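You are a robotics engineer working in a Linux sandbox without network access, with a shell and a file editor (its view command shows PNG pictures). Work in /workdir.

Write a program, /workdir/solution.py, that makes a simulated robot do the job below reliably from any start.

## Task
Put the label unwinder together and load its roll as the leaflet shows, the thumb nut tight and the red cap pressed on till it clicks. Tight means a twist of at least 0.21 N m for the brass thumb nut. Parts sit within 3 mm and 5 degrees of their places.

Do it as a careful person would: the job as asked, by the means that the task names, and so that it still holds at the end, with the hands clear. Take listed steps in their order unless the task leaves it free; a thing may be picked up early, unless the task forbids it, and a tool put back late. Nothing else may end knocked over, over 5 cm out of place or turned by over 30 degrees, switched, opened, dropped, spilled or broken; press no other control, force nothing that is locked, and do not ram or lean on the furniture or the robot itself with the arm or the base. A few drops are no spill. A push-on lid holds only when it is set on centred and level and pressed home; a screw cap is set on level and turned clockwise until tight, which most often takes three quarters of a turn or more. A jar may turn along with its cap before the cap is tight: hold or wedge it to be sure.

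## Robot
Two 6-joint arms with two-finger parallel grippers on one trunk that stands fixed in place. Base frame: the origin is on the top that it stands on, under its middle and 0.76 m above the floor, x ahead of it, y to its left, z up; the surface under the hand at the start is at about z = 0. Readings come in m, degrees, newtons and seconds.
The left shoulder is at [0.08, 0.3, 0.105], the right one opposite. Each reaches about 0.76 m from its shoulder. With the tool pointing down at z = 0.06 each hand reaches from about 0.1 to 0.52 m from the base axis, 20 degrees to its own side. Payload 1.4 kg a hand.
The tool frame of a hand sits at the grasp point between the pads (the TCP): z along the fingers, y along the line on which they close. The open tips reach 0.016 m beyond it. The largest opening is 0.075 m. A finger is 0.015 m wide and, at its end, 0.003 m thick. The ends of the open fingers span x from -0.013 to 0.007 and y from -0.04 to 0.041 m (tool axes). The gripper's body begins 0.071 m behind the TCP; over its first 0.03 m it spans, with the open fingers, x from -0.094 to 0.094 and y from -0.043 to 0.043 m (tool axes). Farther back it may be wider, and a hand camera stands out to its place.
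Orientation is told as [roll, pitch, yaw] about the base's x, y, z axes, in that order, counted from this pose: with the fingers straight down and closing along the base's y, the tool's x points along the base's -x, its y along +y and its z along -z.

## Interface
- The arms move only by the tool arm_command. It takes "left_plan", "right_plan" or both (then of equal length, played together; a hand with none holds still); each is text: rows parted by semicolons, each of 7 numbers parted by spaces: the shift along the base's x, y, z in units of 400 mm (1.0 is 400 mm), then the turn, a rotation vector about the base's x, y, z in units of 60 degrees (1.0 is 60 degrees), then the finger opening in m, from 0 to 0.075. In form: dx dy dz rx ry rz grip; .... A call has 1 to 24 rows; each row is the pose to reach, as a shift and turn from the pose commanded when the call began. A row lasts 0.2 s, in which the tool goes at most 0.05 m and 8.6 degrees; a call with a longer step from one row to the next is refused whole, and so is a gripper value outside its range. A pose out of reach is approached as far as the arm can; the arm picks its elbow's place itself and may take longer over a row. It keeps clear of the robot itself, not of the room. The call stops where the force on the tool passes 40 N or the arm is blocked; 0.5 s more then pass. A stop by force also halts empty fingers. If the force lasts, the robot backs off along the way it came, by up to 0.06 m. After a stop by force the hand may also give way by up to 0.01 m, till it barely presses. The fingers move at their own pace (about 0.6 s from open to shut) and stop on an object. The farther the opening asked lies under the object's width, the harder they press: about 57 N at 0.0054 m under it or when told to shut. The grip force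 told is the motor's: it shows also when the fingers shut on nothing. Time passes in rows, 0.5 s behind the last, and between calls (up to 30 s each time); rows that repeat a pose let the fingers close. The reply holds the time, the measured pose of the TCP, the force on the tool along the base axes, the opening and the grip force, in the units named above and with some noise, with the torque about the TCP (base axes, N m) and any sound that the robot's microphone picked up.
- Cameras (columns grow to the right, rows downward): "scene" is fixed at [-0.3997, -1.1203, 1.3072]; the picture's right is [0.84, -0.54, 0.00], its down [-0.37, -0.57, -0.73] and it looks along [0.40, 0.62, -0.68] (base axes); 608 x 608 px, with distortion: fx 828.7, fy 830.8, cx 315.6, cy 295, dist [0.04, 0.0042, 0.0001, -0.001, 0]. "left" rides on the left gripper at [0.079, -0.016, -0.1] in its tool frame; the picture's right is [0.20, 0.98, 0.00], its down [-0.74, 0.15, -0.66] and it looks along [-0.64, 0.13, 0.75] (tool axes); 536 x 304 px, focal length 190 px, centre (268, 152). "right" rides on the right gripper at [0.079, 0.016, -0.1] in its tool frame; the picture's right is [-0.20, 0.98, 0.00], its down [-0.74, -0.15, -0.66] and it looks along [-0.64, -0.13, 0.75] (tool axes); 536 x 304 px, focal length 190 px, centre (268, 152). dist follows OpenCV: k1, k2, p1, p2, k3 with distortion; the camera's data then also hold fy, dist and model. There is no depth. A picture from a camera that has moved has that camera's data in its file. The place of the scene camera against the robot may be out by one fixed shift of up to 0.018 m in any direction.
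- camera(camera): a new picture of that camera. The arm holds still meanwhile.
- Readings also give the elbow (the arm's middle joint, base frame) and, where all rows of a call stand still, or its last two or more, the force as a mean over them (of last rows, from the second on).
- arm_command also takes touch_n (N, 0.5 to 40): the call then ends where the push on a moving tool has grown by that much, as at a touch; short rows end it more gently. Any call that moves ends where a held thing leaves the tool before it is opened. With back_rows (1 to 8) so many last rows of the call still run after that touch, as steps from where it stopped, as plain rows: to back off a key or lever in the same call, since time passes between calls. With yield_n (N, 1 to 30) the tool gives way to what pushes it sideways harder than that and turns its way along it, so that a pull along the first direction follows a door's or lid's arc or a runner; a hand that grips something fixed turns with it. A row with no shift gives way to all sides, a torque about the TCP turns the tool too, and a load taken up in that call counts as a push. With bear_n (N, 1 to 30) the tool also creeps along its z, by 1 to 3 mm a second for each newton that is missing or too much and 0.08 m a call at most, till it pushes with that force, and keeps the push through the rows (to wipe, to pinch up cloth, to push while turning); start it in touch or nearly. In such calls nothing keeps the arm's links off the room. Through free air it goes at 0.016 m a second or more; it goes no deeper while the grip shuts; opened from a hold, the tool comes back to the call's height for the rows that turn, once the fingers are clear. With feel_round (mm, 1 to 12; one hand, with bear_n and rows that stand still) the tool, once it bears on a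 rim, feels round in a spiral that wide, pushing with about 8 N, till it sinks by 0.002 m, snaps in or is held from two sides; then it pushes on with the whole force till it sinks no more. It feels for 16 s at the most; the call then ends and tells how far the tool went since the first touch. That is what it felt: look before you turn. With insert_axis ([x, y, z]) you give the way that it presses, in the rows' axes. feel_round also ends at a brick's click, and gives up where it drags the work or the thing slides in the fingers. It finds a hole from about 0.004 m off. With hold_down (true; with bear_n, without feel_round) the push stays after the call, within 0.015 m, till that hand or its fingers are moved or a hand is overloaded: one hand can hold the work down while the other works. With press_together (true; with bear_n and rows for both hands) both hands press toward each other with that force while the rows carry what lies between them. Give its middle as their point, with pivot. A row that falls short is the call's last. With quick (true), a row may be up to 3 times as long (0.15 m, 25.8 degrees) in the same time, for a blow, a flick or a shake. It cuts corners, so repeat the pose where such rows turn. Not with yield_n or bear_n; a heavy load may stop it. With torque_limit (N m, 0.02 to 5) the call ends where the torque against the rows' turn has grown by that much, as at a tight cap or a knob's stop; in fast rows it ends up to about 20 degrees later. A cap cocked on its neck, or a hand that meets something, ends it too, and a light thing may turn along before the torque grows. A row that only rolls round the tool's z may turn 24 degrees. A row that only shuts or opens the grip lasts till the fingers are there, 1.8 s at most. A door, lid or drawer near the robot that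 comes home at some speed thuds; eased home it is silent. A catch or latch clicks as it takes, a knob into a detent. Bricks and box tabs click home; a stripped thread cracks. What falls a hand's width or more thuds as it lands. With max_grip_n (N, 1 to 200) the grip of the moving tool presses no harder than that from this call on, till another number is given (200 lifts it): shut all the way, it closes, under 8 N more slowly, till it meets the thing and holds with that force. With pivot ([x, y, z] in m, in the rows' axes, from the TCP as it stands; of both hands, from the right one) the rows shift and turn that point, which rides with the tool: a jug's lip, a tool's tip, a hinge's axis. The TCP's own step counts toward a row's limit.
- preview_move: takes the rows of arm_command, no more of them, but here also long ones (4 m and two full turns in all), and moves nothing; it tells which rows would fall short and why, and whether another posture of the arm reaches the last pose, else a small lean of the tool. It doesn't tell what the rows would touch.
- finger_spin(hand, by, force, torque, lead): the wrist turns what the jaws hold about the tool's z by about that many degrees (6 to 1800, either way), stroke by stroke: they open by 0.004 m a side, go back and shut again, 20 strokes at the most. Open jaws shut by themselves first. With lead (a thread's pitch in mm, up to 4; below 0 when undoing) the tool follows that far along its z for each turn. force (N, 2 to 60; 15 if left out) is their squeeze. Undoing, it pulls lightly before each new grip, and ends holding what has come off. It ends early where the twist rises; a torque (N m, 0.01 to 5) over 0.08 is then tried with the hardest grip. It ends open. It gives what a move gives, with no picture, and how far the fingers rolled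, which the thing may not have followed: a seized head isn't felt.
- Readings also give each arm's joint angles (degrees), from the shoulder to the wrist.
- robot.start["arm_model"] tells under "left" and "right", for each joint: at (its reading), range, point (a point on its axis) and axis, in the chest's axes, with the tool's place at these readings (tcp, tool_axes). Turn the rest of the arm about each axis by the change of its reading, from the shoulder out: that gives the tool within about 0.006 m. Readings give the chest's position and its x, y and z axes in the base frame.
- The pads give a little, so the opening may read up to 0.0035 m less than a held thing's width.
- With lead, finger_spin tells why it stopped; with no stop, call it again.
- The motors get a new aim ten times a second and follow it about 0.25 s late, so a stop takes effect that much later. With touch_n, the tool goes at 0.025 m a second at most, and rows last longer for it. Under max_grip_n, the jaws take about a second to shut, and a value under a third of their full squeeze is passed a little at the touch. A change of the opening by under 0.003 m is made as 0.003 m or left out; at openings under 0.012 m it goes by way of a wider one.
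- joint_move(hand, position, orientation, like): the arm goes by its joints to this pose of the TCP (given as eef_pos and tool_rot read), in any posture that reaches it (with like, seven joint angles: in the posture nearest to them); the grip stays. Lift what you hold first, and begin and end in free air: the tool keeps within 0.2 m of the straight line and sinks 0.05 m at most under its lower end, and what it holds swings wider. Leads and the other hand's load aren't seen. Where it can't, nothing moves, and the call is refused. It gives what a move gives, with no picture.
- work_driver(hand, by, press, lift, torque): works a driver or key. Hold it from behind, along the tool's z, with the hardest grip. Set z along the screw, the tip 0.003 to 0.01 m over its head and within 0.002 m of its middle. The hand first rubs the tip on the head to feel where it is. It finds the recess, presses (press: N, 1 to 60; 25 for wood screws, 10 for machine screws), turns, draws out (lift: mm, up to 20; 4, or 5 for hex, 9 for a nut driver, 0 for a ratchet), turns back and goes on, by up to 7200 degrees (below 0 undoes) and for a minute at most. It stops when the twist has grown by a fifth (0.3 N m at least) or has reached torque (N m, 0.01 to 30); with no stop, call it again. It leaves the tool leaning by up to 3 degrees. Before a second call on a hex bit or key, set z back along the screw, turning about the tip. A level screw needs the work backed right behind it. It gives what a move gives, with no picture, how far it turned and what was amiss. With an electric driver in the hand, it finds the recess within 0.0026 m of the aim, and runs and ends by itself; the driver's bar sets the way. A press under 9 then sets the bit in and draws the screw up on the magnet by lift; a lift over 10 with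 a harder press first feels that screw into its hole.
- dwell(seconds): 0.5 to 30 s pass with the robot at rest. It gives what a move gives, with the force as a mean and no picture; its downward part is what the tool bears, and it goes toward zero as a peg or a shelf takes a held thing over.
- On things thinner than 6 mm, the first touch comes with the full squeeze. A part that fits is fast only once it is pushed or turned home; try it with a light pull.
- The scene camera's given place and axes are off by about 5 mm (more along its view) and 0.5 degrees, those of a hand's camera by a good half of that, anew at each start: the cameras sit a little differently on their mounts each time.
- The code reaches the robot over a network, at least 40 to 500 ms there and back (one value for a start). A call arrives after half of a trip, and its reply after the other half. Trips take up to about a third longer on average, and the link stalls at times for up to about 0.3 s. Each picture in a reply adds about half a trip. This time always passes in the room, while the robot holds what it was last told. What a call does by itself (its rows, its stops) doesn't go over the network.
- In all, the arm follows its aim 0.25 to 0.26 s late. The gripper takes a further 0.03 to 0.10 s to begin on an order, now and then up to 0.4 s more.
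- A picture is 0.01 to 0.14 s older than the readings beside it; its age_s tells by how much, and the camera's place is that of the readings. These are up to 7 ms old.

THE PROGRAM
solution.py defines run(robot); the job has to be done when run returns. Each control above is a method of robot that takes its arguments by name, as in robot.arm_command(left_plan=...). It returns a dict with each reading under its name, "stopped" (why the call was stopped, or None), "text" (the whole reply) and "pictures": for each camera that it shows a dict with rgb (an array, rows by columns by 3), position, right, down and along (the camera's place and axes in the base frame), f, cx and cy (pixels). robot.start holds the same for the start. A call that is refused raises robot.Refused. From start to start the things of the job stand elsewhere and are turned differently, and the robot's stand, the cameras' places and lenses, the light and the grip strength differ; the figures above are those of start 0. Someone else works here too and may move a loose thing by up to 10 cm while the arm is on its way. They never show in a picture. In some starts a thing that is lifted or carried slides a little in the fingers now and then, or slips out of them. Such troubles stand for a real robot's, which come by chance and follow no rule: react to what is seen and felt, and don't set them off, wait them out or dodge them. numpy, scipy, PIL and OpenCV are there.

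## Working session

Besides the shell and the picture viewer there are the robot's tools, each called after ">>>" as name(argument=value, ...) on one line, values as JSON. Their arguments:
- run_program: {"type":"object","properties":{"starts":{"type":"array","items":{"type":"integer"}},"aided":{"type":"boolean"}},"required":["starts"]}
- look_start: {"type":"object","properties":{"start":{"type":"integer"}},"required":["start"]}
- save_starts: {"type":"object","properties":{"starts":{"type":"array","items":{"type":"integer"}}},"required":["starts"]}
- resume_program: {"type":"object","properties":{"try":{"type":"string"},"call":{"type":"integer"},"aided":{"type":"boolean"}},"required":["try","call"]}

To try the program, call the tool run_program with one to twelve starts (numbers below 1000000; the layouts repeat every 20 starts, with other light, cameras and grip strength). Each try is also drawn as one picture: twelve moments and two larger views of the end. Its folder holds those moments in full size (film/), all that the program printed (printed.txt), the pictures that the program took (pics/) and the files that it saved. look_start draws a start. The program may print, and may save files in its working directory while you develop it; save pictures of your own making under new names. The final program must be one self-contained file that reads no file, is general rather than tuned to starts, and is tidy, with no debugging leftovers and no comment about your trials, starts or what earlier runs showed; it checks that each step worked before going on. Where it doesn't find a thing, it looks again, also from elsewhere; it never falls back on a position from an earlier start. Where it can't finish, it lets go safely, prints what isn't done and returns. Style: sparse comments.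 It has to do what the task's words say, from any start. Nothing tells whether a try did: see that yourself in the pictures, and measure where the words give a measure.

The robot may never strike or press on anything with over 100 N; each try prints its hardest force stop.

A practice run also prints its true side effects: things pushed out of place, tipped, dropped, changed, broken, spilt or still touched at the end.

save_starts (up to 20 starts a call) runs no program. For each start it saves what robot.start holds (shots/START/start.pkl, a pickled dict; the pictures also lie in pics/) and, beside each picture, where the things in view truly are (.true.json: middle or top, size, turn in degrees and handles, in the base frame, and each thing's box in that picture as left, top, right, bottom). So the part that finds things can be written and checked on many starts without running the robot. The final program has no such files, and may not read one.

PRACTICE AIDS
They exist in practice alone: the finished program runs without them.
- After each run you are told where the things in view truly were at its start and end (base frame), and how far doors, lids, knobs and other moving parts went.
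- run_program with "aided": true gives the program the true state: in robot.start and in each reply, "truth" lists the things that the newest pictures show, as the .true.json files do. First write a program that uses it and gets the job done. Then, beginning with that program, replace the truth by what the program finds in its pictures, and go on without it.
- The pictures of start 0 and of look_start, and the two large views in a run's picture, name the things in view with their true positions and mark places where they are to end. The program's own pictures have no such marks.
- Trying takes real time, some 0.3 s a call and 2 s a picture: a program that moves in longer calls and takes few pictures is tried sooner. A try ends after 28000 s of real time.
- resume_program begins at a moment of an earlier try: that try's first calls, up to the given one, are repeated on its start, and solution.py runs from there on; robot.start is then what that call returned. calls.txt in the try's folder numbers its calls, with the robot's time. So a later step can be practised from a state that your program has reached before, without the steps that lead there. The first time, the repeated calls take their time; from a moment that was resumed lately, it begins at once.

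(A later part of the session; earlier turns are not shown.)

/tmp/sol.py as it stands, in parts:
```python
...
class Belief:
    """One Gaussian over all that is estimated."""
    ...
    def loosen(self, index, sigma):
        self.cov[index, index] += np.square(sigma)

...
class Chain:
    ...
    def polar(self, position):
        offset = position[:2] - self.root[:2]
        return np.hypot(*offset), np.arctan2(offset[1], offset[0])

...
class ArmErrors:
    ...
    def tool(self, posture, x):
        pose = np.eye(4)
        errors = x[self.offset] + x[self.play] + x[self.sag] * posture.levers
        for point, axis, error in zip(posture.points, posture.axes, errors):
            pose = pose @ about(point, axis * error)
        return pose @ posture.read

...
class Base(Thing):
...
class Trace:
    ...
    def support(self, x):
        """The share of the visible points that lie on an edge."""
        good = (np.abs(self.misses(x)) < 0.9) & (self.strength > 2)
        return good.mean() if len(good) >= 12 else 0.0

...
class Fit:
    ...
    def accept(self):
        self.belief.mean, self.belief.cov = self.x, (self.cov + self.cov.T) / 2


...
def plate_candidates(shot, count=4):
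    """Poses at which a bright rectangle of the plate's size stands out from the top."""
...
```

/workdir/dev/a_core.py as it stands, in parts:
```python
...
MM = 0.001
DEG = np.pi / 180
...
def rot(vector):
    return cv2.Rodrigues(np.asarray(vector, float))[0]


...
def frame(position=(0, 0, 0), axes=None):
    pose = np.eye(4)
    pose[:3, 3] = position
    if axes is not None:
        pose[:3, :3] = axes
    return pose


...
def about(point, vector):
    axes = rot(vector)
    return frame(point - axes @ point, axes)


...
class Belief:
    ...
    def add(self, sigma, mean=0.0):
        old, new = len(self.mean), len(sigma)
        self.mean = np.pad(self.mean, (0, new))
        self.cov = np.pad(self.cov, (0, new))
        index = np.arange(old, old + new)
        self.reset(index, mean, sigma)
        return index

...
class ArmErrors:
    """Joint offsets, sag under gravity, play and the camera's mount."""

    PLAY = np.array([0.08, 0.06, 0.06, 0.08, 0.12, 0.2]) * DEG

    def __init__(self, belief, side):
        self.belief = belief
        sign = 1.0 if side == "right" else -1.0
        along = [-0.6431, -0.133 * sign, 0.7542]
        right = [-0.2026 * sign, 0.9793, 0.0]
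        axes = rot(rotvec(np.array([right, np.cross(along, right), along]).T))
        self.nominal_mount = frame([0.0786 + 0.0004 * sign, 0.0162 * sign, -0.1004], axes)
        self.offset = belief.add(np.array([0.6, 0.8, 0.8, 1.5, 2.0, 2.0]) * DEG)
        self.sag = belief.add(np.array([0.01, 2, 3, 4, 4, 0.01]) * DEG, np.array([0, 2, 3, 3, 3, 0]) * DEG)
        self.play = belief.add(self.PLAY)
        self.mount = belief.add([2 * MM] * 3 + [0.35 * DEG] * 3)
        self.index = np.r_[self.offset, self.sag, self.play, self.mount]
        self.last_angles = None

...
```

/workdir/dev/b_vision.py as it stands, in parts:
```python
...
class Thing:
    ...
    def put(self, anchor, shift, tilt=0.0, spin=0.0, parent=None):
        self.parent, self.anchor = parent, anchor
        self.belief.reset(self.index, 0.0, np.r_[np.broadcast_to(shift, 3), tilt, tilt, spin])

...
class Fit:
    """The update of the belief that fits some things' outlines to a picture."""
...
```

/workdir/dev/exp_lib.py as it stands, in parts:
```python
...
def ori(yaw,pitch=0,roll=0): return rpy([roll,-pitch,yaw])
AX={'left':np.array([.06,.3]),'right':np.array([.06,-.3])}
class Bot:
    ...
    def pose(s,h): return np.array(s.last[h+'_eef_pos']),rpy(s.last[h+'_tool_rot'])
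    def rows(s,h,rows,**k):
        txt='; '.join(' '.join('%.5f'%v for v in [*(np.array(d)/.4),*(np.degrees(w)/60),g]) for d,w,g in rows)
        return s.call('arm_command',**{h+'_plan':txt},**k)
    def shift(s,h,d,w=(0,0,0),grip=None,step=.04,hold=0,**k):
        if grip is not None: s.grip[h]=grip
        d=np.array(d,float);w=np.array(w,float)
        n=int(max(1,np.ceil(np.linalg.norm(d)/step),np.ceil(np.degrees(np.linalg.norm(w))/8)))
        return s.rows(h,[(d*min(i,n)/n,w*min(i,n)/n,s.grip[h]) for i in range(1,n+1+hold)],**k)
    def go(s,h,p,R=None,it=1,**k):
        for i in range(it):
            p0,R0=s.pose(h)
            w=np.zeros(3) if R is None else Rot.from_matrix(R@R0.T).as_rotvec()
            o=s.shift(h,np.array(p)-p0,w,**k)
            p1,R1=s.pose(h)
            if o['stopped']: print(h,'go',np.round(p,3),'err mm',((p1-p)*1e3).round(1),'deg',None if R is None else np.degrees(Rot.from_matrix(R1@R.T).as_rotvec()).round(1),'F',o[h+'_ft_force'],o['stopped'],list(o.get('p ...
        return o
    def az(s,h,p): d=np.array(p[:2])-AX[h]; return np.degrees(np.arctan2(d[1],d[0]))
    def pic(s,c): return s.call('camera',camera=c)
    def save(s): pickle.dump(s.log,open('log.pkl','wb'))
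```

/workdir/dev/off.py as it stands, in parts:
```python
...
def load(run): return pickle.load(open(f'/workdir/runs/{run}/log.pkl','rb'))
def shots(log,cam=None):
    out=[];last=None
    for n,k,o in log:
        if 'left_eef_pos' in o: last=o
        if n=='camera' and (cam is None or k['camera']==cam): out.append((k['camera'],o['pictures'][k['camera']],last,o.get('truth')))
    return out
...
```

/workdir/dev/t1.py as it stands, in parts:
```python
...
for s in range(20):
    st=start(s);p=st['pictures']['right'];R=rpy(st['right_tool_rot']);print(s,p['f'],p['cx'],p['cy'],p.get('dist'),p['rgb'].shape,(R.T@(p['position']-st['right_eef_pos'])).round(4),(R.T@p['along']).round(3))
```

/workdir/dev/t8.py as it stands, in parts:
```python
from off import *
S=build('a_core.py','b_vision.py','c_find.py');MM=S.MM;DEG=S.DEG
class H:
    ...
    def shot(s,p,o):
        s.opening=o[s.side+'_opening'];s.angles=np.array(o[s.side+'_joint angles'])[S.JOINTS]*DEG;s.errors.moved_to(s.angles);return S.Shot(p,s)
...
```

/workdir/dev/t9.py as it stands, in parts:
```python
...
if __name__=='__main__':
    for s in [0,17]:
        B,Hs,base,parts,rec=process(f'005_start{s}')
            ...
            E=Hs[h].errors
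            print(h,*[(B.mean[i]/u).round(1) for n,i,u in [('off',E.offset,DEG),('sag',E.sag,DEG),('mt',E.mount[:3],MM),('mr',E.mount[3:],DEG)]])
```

View /tmp/m.png

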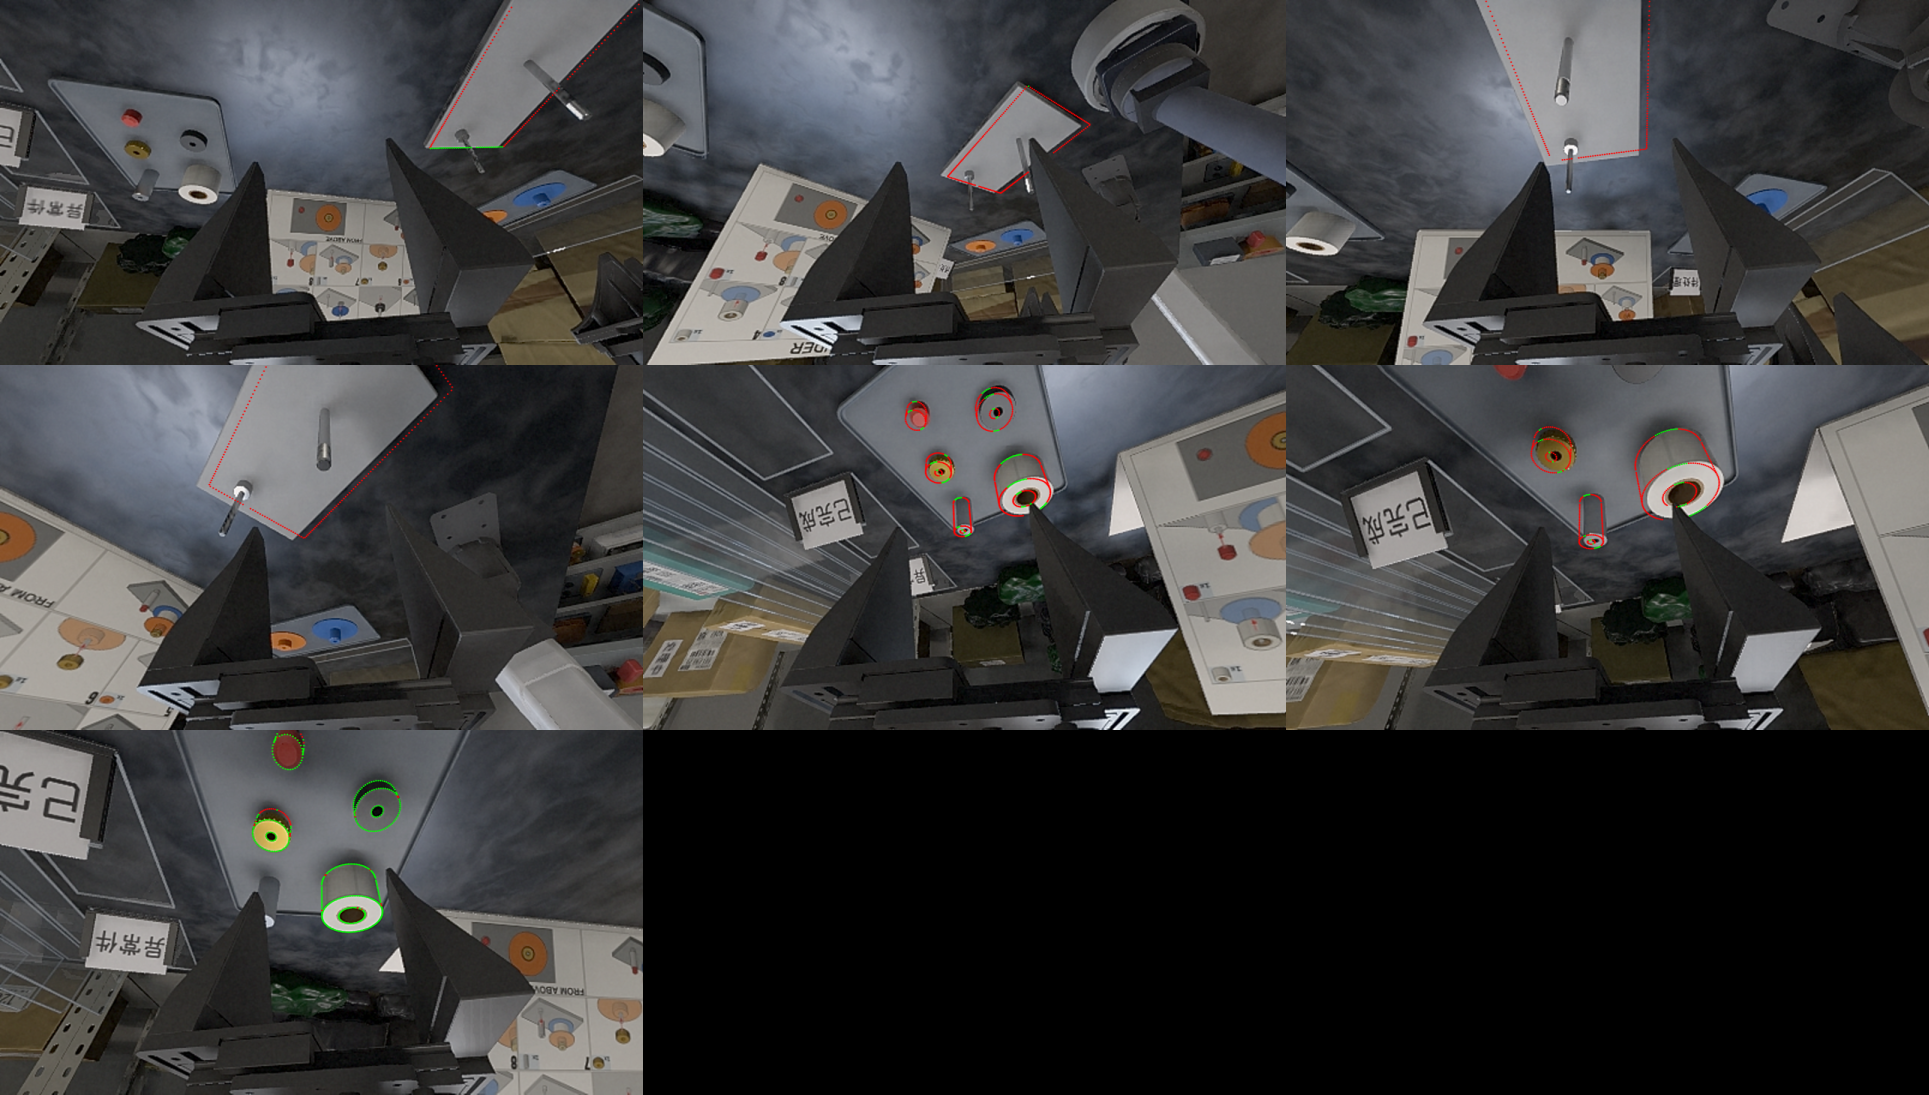

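```bash
cd /workdir/dev; python3 - <<'EOF'
s=open('a_core.py').read()
a=s.index('    PLAY = ');b=s.index('\n',a)
s=s[:a]+'    PLAY = np.array([0.1, 0.06, 0.05, 0.06, 0.06, 0.1]) * DEG'+s[b:]
a=s.index('        self.offset = belief');b=s.index('        self.last_angles = None')
s=s[:a]+'''        self.offset = belief.add(np.array([0.4, 0.6, 0.5, 2.2, 1.5, 2.0]) * DEG,
                                 np.array([0, 0.4, 0, 0.5, 0, 0]) * DEG)
        self.sag = belief.add(np.array([0, 1, 1, 5, 3, 0]) * DEG, np.array([0, 0.6, 0.3, 2, 0, 0]) * DEG)
        self.play = belief.add(self.PLAY)
        self.mount = belief.add([2.5 * MM] * 3 + [0.3 * DEG] * 3)
        self.stand = belief.add([9 * MM, 4 * MM, 2 * MM, 0.3 * DEG, 0.3 * DEG], [0, 0, 0, 0, -0.5 * DEG])
        self.index = np.r_[self.offset, self.sag, self.play, self.mount, self.stand]
'''+s[b:]
s=s.replace('''        pose = np.eye(4)
        errors = x''','''        pose = frame(x[self.stand[:3]]) @ about(posture.points[0], np.r_[x[self.stand[3:]], 0])
        errors = x''')
s=s.replace("Joint offsets, sag under gravity, play and the camera's mount.","The arm's stand, joint offsets, sag under gravity and play, and the camera's mount.")
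open('a_core.py','w').write(s)
EOF
sed -i "s/for s in \[0,17\]:/for s in [0,6]:/; s/('mr',E.mount\[3:\],DEG)\]/('mr',E.mount[3:],DEG),('bt',E.stand[:3],MM),('br',E.stand[3:],DEG)]/" t9.py; python3 t9.py | cut -c1-170
cat > e4.py <<'EOF'
def run(robot):
    b=Bot(robot)
    try:
        h='right'
        p0,R0=b.pose(h);az=b.az(h,p0);r=np.linalg.norm(p0[:2]-AX[h])
        b.go(h,np.r_[AX[h]+(p0[:2]-AX[h])*.2/r,.19],ori(az,12))
        c=np.array(b.T['unwinder base']['centre']);az=b.az(h,c)
        u=np.array([np.cos(np.radians(az)),np.sin(np.radians(az)),0]);v=np.array([-u[1],u[0],0])
        b.go(h,np.r_[AX[h]+.2*u[:2],.19],ori(az,12));b.pic(h)
        c=np.array(b.T['unwinder base']['centre'])
        for yaw in (40,-40,0):
            b.go(h,np.r_[c[:2]-.02*u[:2],.145],ori(az+yaw,10));b.pic(h)
        for d in [v,u]:
            for s in [1,1,1,1,-1,-1,-1,-1,-1,-1,1,1]:
                b.shift(h,d*s*.001);b.pic(h)
        for s in [1,-1,1,-1]:
            b.shift(h,[0,0,s*.01]);b.pic(h)
        for s in range(3):
            b.shift(h,[0,0,0]);b.pic(h)
    finally: b.save()
EOF
cat exp_lib.py e4.py > ../solution.py
```

```text
2 r base 1.00 2.3
3 r base 1.00 2.7
4 r base 1.00 2.3
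5 r 
6 r base 1.00 3.8
7 r base 1.00 3.2
8 r base 1.00 3.6
9 r brake c 0.68/0.44 e1 s0.90 0.9 | red pos 0.82/0.32 e1 s0.82 2.1 | brass t 0.83/0.52 e2 s0.77 2.1 | guide r 0.83/0.27 e0 s0.98 1.7 | blank l 0.79/0.23 e1 s0.96 1.3
10 r brass t 0.77/0.32 e2 s0.78 1.7 | guide r 0.81/0.26 e1 s0.96 1.7 | blank l 0.82/0.19 e1 s0.97 2.2
11 r brake c 0.83/0.24 e1 s0.94 1.6 | red pos 0.72/0.05 e1 s0.91 1.9 | brass t 0.83/0.23 e0 s0.77 2.2 | blank l 0.89/0.21 e1 s0.96 0.8
12 l blue hu 0.71/0.09 e6 s0.90 0.9
13 l base 0.98 2.0
14 l base 0.99 1.7
15 l base 0.87 2.9
16 l base 0.94 3.6
17 l base 0.97 2.1
18 l base 1.00 1.6
19 l base 0.99 2.4
20 l blue hu 0.52/0.09 e2 s0.86 2.0 | orange  0.79/0.05 e2 s0.97 2.6
21 l orange  0.79/0.08 e1 s0.86 0.6
22 l blue hu 0.80/0.09 e1 s0.86 0.8 | orange  0.81/0.04 e1 s0.97 0.8
left [ 0.3  0.9  0.  -0.2  0.6 -0.3] [0.  0.4 0.3 3.2 0.2 0. ] [-0.3 -0.6  1. ] [ 0.4 -0.   0. ] [ 0.9 -0.1 -0.3] [-0.3 -1. ]
right [ 0.6  0.4 -0.6 -3.8  0.8  1.9] [ 0.   1.2  0.1  4.2 -0.2  0. ] [-2.5 -0.7  4.5] [0.  0.3 0. ] [-16.9  -3.7   1. ] [ 0.3 -0.8]
2 r base 1.00 1.9
3 r base 1.00 2.9
4 r base 1.00 2.7
5 r base 1.00 4.3
6 r base 1.00 2.9
7 r base 1.00 1.4
8 r base 0.99 3.0
9 r brake c 0.72/0.46 e4 s0.94 2.7 | red pos 0.78/0.29 e0 s0.78 1.4 | brass t 0.78/0.23 e1 s0.83 1.4 | guide r 0.75/0.21 e1 s0.96 2.8 | blank l 0.67/0.26 e2 s0.95 1.5
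10 r brake c 0.55/0.31 e1 s0.77 2.6 | red pos 0.85/0.11 e1 s0.74 2.1 | brass t 0.78/0.22 e1 s0.72 1.5 | guide r 0.77/0.19 e1 s0.96 0.8 | blank l 0.75/0.19 e1 s0.94 2.2
11 r brake c 0.79/0.33 e1 s0.90 1.8 | red pos 0.86/0.07 e1 s0.78 4.9 | brass t 0.77/0.15 e1 s0.73 2.1 | blank l 0.86/0.24 e1 s0.95 1.2
12 l blue hu 0.70/0.08 e6 s0.91 0.8 | orange  0.66/0.00 e2 s1.00 1.0
13 l base 1.00 1.3 | blue hu 0.82/0.07 e1 s0.92 0.9
14 l base 1.00 0.6 | blue hu 0.66/0.09 e1 s0.85 2.0
15 l blue hu 0.55/0.07 e1 s0.89 1.5 | orange  0.78/0.00 e1 s0.98 0.6
16 l orange  0.80/0.13 e1 s0.93 1.9
17 l blue hu 0.82/0.13 e1 s0.91 1.1 | orange  0.66/0.00 e2 s0.91 0.8
left [-0.4  0.3 -0.   1.  -0.7 -1.6] [0.  0.9 0.3 1.9 0.2 0. ] [ 1.3 -2.6 -0.5] [-0.   0.1  0.1] [ 4.1 -0.7  0.4] [-0.  -0.9]
right [0.6 0.2 0.1 3.3 0.5 1.9] [ 0.   1.6  0.  13.6 -0.   0. ] [1.  1.7 1.4] [-0.1  0.3  0. ] [15.9 -1.8 -0.2] [ 0.3 -0.7]
```

>>> run_program(starts=[13], aided=true)

```text
start 13: the program ran to its end; ended at 56 s after 71 calls; force stops 0; side effects: none; picture: runs/006_start13/film.png
truly, at the start (base frame, m): unwinder base middle [0.21, -0.048, 0.053], turned 180.0 degrees; brake collar middle [0.313, -0.396, 0.01], turned -94.0 degrees; blue hub flange middle [0.271, 0.262, 0.017], turned -88.0 degrees; blank label roll middle [0.402, -0.407, 0.025], turned -94.0 degrees; orange top flange middle [0.399, 0.267, 0.013], turned -88.0 degrees; guide roller middle [0.402, -0.492, 0.029], turned -94.0 degrees; brass thumb nut middle [0.332, -0.477, 0.012], turned -94.0 degrees; red post cap middle [0.276, -0.458, 0.012], turned -94.0 degrees; flange tray middle [0.335, 0.265, 0.005], turned -88.0 degrees; unwinder parts tray middle [0.345, -0.443, 0.01], turned -94.0 degrees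; status card middle [0.238, -0.635, 0.033], turned -90.0 degrees; in-progress sign stand middle [0.299, -0.635, 0.026], turned -90.0 degrees; left end divider middle [0.495, 0.444, 0.045], turned -91.0 degrees; status card middle [0.438, -0.635, 0.033], turned -90.0 degrees; status card middle [0.652, 0.329, 0.033], turned -91.0 degrees; done sign stand middle [0.499, -0.635, 0.026], turned -90.0 degrees
truly, at the end (base frame, m): unwinder base middle [0.2, 0.048, 0.053], turned 177.0 degrees; brake collar middle [0.313, -0.396, 0.01], turned -94.0 degrees; blue hub flange middle [0.271, 0.262, 0.017], turned -88.0 degrees; orange top flange middle [0.399, 0.267, 0.013], turned -88.0 degrees; brass thumb nut middle [0.332, -0.477, 0.012], turned -94.0 degrees; red post cap middle [0.276, -0.458, 0.012], turned -94.0 degrees; flange tray middle [0.335, 0.265, 0.005], turned -88.0 degrees; left end divider middle [0.495, 0.444, 0.045], turned -91.0 degrees; status card middle [0.652, 0.329, 0.033], turned -91.0 degrees; pending sign stand middle [0.713, 0.328, 0.026], turned -91.0 degrees; label unwinder leaflet middle [0.525, -0.07, 0.133], turned -97.0 degrees; tall carton middle [0.367, 0.695, 0.143], turned -97.0 degrees; unwinder parts tray middle [0.345, -0.443, 0.01], turned -94.0 degrees
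```

```bash
cd /workdir/dev; cat > t14.py <<'EOF'
from t8 import *
log=load('006_start13');B=S.Belief();h='right';Hd=H(B,log[0][2],h);base=S.Base(B,'base');base.with_posts=False
SS=shots(log)
cmds=[k for n,k,o in log if n=='arm_command'][-31:]
cum=np.zeros(3)
for k,(h,p,o,tr) in enumerate(SS):
    sh=Hd.shot(p,o)
    if k==0:
        base.put(S.plate_candidates(sh)[0],[.03,.03,0],0,10*DEG)
    if k>=4: B.loosen(Hd.errors.play,np.array([.2,.1,.1,.1,.1,.1])*DEG)
    f=S.Fit(B,sh,[base],reach=12 if k<3 else 4);f.accept()
    T=Hd.errors.tool(sh.posture,B.mean);R=sh.posture.read
    if k==3:
        T0,R0=T,R;az=Hd.chain.polar(T[:3,3])[1];M=S.rot([0,0,az]);E0=np.array(o['right_eef_pos']);q0=Hd.angles
    if k>3:
        cum+=np.array(cmds[k-4]['right_plan'].split(';')[-1].split()[:3],float)*.4
        g=lambda v:str((v@M*1e3).round(1))
        print('cmd',g(cum),'eef',g(o['right_eef_pos']-E0),'camread',g(R[:3,3]-R0[:3,3]),'seen',g(T[:3,3]-T0[:3,3]),'dq',((Hd.angles-q0)/DEG).round(1),'%.2f'%f.support[base])
EOF
python3 t14.py
```

```text
cmd [-0.  1.  0.] eef [ 0.1  1.7 -0.4] camread [-0.1  0.6 -0.3] seen [-0.6  0.4 -0.9] dq [ 0.4 -0.1  0.2 -0.3  0.1  0. ] 0.18
cmd [-0.  2.  0.] eef [ 0.1  2.3 -0.3] camread [-0.1  1.3 -0.3] seen [-1.8  0.2 -1.1] dq [ 0.5 -0.1  0.2 -0.3  0.1  0. ] 0.21
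cmd [-0.  3.  0.] eef [ 0.2  3.5 -0.6] camread [ 0.1  3.5 -0.6] seen [-2.1  2.3 -1.4] dq [ 0.8 -0.1  0.3 -0.4  0.1  0.1] 0.21
cmd [-0.  4.  0.] eef [ 0.1  5.2 -0.4] camread [ 0.3  4.1 -0.3] seen [-2.1  3.1 -1. ] dq [ 1.1 -0.1  0.3 -0.4  0.1  0.4] 0.20
cmd [-0.  3.  0.] eef [ 0.1  5.  -0.4] camread [ 0.3  4.  -0.4] seen [-2.3  3.1 -0.9] dq [ 1.  -0.1  0.3 -0.4  0.1  0.4] 0.20
cmd [-0.  2.  0.] eef [ 0.5  4.4 -0.6] camread [ 0.3  3.4 -0.4] seen [-2.7  2.7 -0.8] dq [ 0.9 -0.1  0.3 -0.4  0.1  0.4] 0.19
cmd [-0.  1.  0.] eef [ 0.4  3.6 -0.6] camread [ 0.1  2.6 -0.4] seen [-3.9  1.5 -0.7] dq [ 0.7 -0.2  0.3 -0.4  0.1  0.2] 0.19
cmd [0. 0. 0.] eef [ 0.3  2.2 -0.6] camread [ 0.   1.4 -0.2] seen [-4.2 -0.1 -0.5] dq [ 0.5 -0.2  0.3 -0.4  0.1  0. ] 0.22
cmd [ 0. -1.  0.] eef [ 0.4  1.5 -0.6] camread [ 0.   0.3 -0.4] seen [-4.1 -1.1 -0.6] dq [ 0.3 -0.1  0.3 -0.4  0.1 -0.1] 0.24
cmd [ 0. -2.  0.] eef [ 0.3  0.4 -0.5] camread [ 0.  -0.2 -0.4] seen [-4.  -1.9 -0.6] dq [ 0.2 -0.2  0.3 -0.4  0.1 -0.3] 0.23
cmd [ 0. -1.  0.] eef [ 0.3  1.  -0.5] camread [ 0.1  0.3 -0.4] seen [-3.9 -1.8 -0.6] dq [ 0.3 -0.2  0.3 -0.4  0.1 -0.2] 0.24
cmd [0. 0. 0.] eef [ 0.4  1.5 -0.6] camread [-0.   0.5 -0.4] seen [-3.8 -1.7 -0.6] dq [ 0.4 -0.2  0.3 -0.4  0.1 -0.2] 0.23
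cmd [1. 0. 0.] eef [ 0.8  1.4 -0.6] camread [ 0.4  0.4 -0.5] seen [-3.  -1.1 -0.5] dq [ 0.3 -0.2  0.3 -0.5  0.1 -0.2] 0.22
cmd [2. 0. 0.] eef [ 0.5  1.8 -0.3] camread [ 0.4  0.4 -0.5] seen [-2.9 -1.1 -0.6] dq [ 0.5 -0.2  0.3 -0.5  0.1 -0.2] 0.23
cmd [3. 0. 0.] eef [ 0.6  1.5 -0.5] camread [ 0.5  0.5 -0.6] seen [-3.  -1.1 -0.7] dq [ 0.4 -0.1  0.3 -0.5  0.1 -0.2] 0.24
cmd [4. 0. 0.] eef [ 3.1  1.7 -0.1] camread [2.8 0.4 0.4] seen [-0.8 -1.   0. ] dq [ 0.4  0.3 -0.3 -0.4  0.1 -0.2] 0.23
cmd [3. 0. 0.] eef [3.  1.8 0. ] camread [2.8 0.5 0.4] seen [-0.6 -0.7  0.1] dq [ 0.4  0.2 -0.2 -0.5  0.1 -0.2] 0.24
cmd [2. 0. 0.] eef [ 1.8  1.6 -0.4] camread [ 1.9  0.4 -0.1] seen [-1.1 -0.5 -0.5] dq [ 0.4  0.1  0.  -0.5  0.1 -0.2] 0.23
cmd [1. 0. 0.] eef [ 1.8  1.6 -0.4] camread [ 1.9  0.4 -0.1] seen [-0.9 -0.3 -0.6] dq [ 0.4  0.1  0.  -0.5  0.1 -0.2] 0.21
cmd [0. 0. 0.] eef [-0.2  1.6 -0.7] camread [-0.5  0.7 -0.6] seen [-2.9 -0.4 -1. ] dq [ 0.4 -0.3  0.5 -0.5  0.1 -0.2] 0.21
cmd [-1. -0.  0.] eef [-0.6  1.9  0. ] camread [-0.8  1.2 -0. ] seen [-3.6 -0.5 -0.6] dq [ 0.5 -0.5  0.5 -0.4  0.1 -0.2] 0.22
cmd [-2. -0.  0.] eef [-2.5  1.8 -0.3] camread [-2.6  0.7 -0.2] seen [-5.2 -0.7 -0.8] dq [ 0.5 -0.9  1.  -0.5  0.1 -0.2] 0.21
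cmd [-1. -0.  0.] eef [-2.3  2.  -0.2] camread [-2.5  0.9 -0.2] seen [-5.2 -0.7 -0.8] dq [ 0.5 -0.8  0.9 -0.5  0.1 -0.1] 0.23
cmd [0. 0. 0.] eef [-1.5  1.8  0.1] camread [-2.2  0.6  0.1] seen [-5.1 -0.9 -0.3] dq [ 0.4 -0.8  0.8 -0.5  0.1 -0.2] 0.23
cmd [ 0.  0. 10.] eef [-1.2  1.8  9.1] camread [-1.3 -0.1 10. ] seen [-4.5 -0.9  9.5] dq [ 0.4 -0.7 -1.4  1.4  0.1 -0.2] 0.23
cmd [0. 0. 0.] eef [-1.2  1.4  1.8] camread [-1.2  0.4  2.2] seen [-4.2 -0.6  1.6] dq [ 0.3 -0.6  0.2 -0.1  0.1 -0.2] 0.23
cmd [ 0.  0. 10.] eef [-1.3  1.9 10. ] camread [-1.2  0.7 10.4] seen [-3.4  0.2  9.8] dq [ 0.5 -0.6 -1.7  1.7  0.1 -0.1] 0.20
cmd [0. 0. 0.] eef [-1.1  2.   2. ] camread [-1.1  0.4  2. ] seen [-3.1  0.2  1.3] dq [ 0.5 -0.6  0.2 -0.1  0.1 -0.1] 0.22
cmd [0. 0. 0.] eef [-1.1  1.9  1.9] camread [-1.1  0.8  2. ] seen [-3.5  0.   1.3] dq [ 0.4 -0.6  0.2 -0.1  0.1 -0.1] 0.22
cmd [0. 0. 0.] eef [-1.1  1.9  1.9] camread [-1.1  0.8  2. ] seen [-3.7 -0.2  1.3] dq [ 0.4 -0.6  0.2 -0.1  0.1 -0.1] 0.21
cmd [0. 0. 0.] eef [-1.1  1.9  1.9] camread [-1.1  0.8  2. ] seen [-3.8 -0.2  1.4] dq [ 0.4 -0.6  0.2 -0.1  0.1 -0.1] 0.23
```

```bash
cd /workdir/dev && ls -la && cat a_core.py
```

```text
total 144
drwxr-xr-x 2 agent agent  4096 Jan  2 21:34 .
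drwxr-xr-x 7 agent agent  4096 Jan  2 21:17 ..
-rw-r--r-- 1 agent agent  7218 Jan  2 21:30 a_core.py
-rw-r--r-- 1 agent agent 13683 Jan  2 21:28 b_vision.py
-rw-r--r-- 1 agent agent  2759 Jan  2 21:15 ba.py
-rw-r--r-- 1 agent agent  6307 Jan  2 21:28 c_find.py
-rw-r--r-- 1 agent agent   974 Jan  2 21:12 e1.py
-rw-r--r-- 1 agent agent  1895 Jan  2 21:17 e2.py
-rw-r--r-- 1 agent agent  2183 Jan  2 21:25 e3.py
-rw-r--r-- 1 agent agent   856 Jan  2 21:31 e4.py
-rw-r--r-- 1 agent agent  2175 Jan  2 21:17 exp_lib.py
-rw-r--r-- 1 agent agent  1953 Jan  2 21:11 kin.py
-rw-r--r-- 1 agent agent   580 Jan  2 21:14 mont.py
-rw-r--r-- 1 agent agent  1588 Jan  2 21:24 off.py
-rw-r--r-- 1 agent agent  1018 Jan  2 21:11 reach.py
-rw-r--r-- 1 agent agent   461 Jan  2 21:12 reach2.py
-rw-r--r-- 1 agent agent   833 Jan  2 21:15 t1.py
-rw-r--r-- 1 agent agent  1404 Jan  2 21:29 t10.py
-rw-r--r-- 1 agent agent  2443 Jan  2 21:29 t11.py
-rw-r--r-- 1 agent agent   880 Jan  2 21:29 t12.py
-rw-r--r-- 1 agent agent   519 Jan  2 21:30 t13.py
-rw-r--r-- 1 agent agent   968 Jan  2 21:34 t14.py
-rw-r--r-- 1 agent agent  3048 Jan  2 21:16 t2.py
-rw-r--r-- 1 agent agent   788 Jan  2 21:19 t3.py
-rw-r--r-- 1 agent agent  1228 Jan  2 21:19 t4.py
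-rw-r--r-- 1 agent agent   218 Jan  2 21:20 t5.py
-rw-r--r-- 1 agent agent   939 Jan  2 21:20 t6.py
-rw-r--r-- 1 agent agent  2349 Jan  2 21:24 t7.py
-rw-r--r-- 1 agent agent  1464 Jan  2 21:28 t8.py
-rw-r--r-- 1 agent agent  2204 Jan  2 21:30 t9.py
-rw-r--r-- 1 agent agent   907 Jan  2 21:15 vis.py
"""Assembles the label unwinder: collar, blue flange, roll, orange flange, thumb nut, roller, cap.

The arms' readings are off by degrees, so every hand picture feeds one filter that tracks the joint
errors, the camera mounts and the places of all things from their edges.
"""
import cv2
import numpy as np
from scipy.ndimage import gaussian_filter1d
from scipy.spatial import ConvexHull
from scipy.spatial.transform import Rotation

MM = 0.001
DEG = np.pi / 180
UP = np.array([0.0, 0.0, 1.0])
JOINTS = [0, 1, 3, 4, 5, 6]

PLATE_HALF = np.array([0.1, 0.06])
PLATE_TOP = 0.014
TRAY_FLOOR = 0.004
SPINDLE = np.array([-0.035, 0.0, 0.107])
POST = np.array([0.0688, -0.0204, 0.087])
FOOT_TOP = 0.026


def rot(vector):
    return cv2.Rodrigues(np.asarray(vector, float))[0]


def rotvec(matrix):
    return Rotation.from_matrix(matrix).as_rotvec()


def frame(position=(0, 0, 0), axes=None):
    pose = np.eye(4)
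    pose[:3, 3] = position
    if axes is not None:
        pose[:3, :3] = axes
    return pose


def inverse(pose):
    return frame(-pose[:3, 3] @ pose[:3, :3], pose[:3, :3].T)


def apply(pose, points):
    return np.asarray(points) @ pose[:3, :3].T + pose[:3, 3]


def about(point, vector):
    axes = rot(vector)
    return frame(point - axes @ point, axes)


def unit(vectors):
    return vectors / (np.linalg.norm(vectors, axis=-1, keepdims=True) + 1e-12)


def heading(angle):
    return np.array([np.cos(angle), np.sin(angle), 0.0])


def wrap(angle):
    return (angle + np.pi) % (2 * np.pi) - np.pi


def tool_axes(yaw, lean=0.0, roll=0.0):
    """Fingers down, their tips leaning towards the heading yaw."""
    return rot(UP * yaw) @ rot([0, -lean, 0]) @ rot([roll, 0, 0]) @ np.diag([-1.0, 1.0, -1.0])


class Belief:
    """One Gaussian over all that is estimated."""

    def __init__(self):
        self.mean = np.zeros(0)
        self.cov = np.zeros((0, 0))

    def add(self, sigma, mean=0.0):
        old, new = len(self.mean), len(sigma)
        self.mean = np.pad(self.mean, (0, new))
        self.cov = np.pad(self.cov, (0, new))
        index = np.arange(old, old + new)
        self.reset(index, mean, sigma)
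        return index

    def reset(self, index, mean, sigma):
        self.mean[index] = mean
        self.cov[index, :] = 0
        self.cov[:, index] = 0
        self.cov[index, index] = np.square(sigma)

    def loosen(self, index, sigma):
        self.cov[index, index] += np.square(sigma)

    def fade(self, index, keep, sigma):
        self.mean[index] *= keep
        self.cov[index, :] *= keep[:, None]
        self.cov[:, index] *= keep
        self.loosen(index, sigma * np.sqrt(1 - keep ** 2))

    def sigma(self, index):
        return np.sqrt(self.cov[index, index])


class Chain:
    """The arm's nominal kinematics."""

    def __init__(self, start, side):
        model = start["arm_model"][side]
        chest = frame(start["chest position"], np.array(start["chest axes"], float).T)
        self.zero = np.array(model["at"])[JOINTS] * DEG
        self.limits = np.array(model["range"])[JOINTS] * DEG
        self.points = apply(chest, np.array(model["point"])[JOINTS])
        self.axes = unit(np.array(model["axis"])[JOINTS] @ chest[:3, :3].T)
        self.tool = chest @ frame(model["tcp"], rot(rotvec(np.array(model["tool_axes"]).T)))
        self.root = self.points[0] * [1, 1, 0]

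    def forward(self, angles):
        pose, points, axes = np.eye(4), [], []
        for point, axis, change in zip(self.points, self.axes, angles - self.zero):
            points.append(apply(pose, point))
            axes.append(pose[:3, :3] @ axis)
            pose = pose @ about(point, axis * change)
        return pose @ self.tool, np.array(points), np.array(axes)

    def polar(self, position):
        offset = position[:2] - self.root[:2]
        return np.hypot(*offset), np.arctan2(offset[1], offset[0])

    def solve(self, goal, margin=3 * DEG):
        """Joint angles for the pose, or None where it is out of easy reach."""
        bearing = self.polar(goal[:3, 3])[1]
        yaw = np.arctan2(-goal[0, 1], goal[1, 1])
        angles = np.array([bearing * self.axes[0, 2], 0.3, 1.4, 1.3, np.pi / 2, wrap(yaw - bearing) * self.axes[5, 2]])
        low, high = self.limits[:, 0] + margin, self.limits[:, 1] - margin
        low[2] = 20 * DEG
        for _ in range(15):
            pose, points, axes = self.forward(angles)
            error = np.r_[goal[:3, 3] - pose[:3, 3], rotvec(goal[:3, :3] @ pose[:3, :3].T)]
            if np.abs(error).max() < 2e-4:
                return angles
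            jacobian = np.vstack([np.cross(axes, pose[:3, 3] - points).T, axes.T])
            step = np.linalg.solve(jacobian.T @ jacobian + 1e-6 * np.eye(6), jacobian.T @ error)
            angles = np.clip(angles + step / max(1.0, np.abs(step).max() / 0.5), low, high)
        return None


class Posture:
    """A read tool pose with the joint axes about which its errors act."""

    def __init__(self, chain, angles, read):
        self.angles, self.read = angles, read
        _, self.points, self.axes = chain.forward(angles)
        weight_at = apply(read, [-0.04, 0, -0.12])
        self.levers = np.sum(self.axes * np.cross(weight_at - self.points, -UP), axis=1)


class ArmErrors:
    """The arm's stand, joint offsets, sag under gravity and play, and the camera's mount."""

    PLAY = np.array([0.1, 0.06, 0.05, 0.06, 0.06, 0.1]) * DEG

    def __init__(self, belief, side):
        self.belief = belief
        sign = 1.0 if side == "right" else -1.0
        along = [-0.6431, -0.133 * sign, 0.7542]
        right = [-0.2026 * sign, 0.9793, 0.0]
        axes = rot(rotvec(np.array([right, np.cross(along, right), along]).T))
        self.nominal_mount = frame([0.0786 + 0.0004 * sign, 0.0162 * sign, -0.1004], axes)
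        self.offset = belief.add(np.array([0.4, 0.6, 0.5, 2.2, 1.5, 2.0]) * DEG,
                                 np.array([0, 0.4, 0, 0.5, 0, 0]) * DEG)
        self.sag = belief.add(np.array([0, 1, 1, 5, 3, 0]) * DEG, np.array([0, 0.6, 0.3, 2, 0, 0]) * DEG)
        self.play = belief.add(self.PLAY)
        self.mount = belief.add([2.5 * MM] * 3 + [0.3 * DEG] * 3)
        self.stand = belief.add([9 * MM, 4 * MM, 2 * MM, 0.3 * DEG, 0.3 * DEG], [0, 0, 0, 0, -0.5 * DEG])
        self.index = np.r_[self.offset, self.sag, self.play, self.mount, self.stand]
        self.last_angles = None

    def moved_to(self, angles):
        if self.last_angles is not None:
            keep = 0.9 * np.exp(-np.abs(angles - self.last_angles) / (10 * DEG))
            self.belief.fade(self.play, keep, self.PLAY)
        self.last_angles = angles

    def tool(self, posture, x):
        pose = frame(x[self.stand[:3]]) @ about(posture.points[0], np.r_[x[self.stand[3:]], 0])
        errors = x[self.offset] + x[self.play] + x[self.sag] * posture.levers
        for point, axis, error in zip(posture.points, posture.axes, errors):
            pose = pose @ about(point, axis * error)
        return pose @ posture.read

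    def camera(self, x):
        """The camera in the tool frame."""
        shift, turn = x[self.mount[:3]], x[self.mount[3:]]
        return frame(self.nominal_mount[:3, 3] + shift, rot(turn) @ self.nominal_mount[:3, :3])
```

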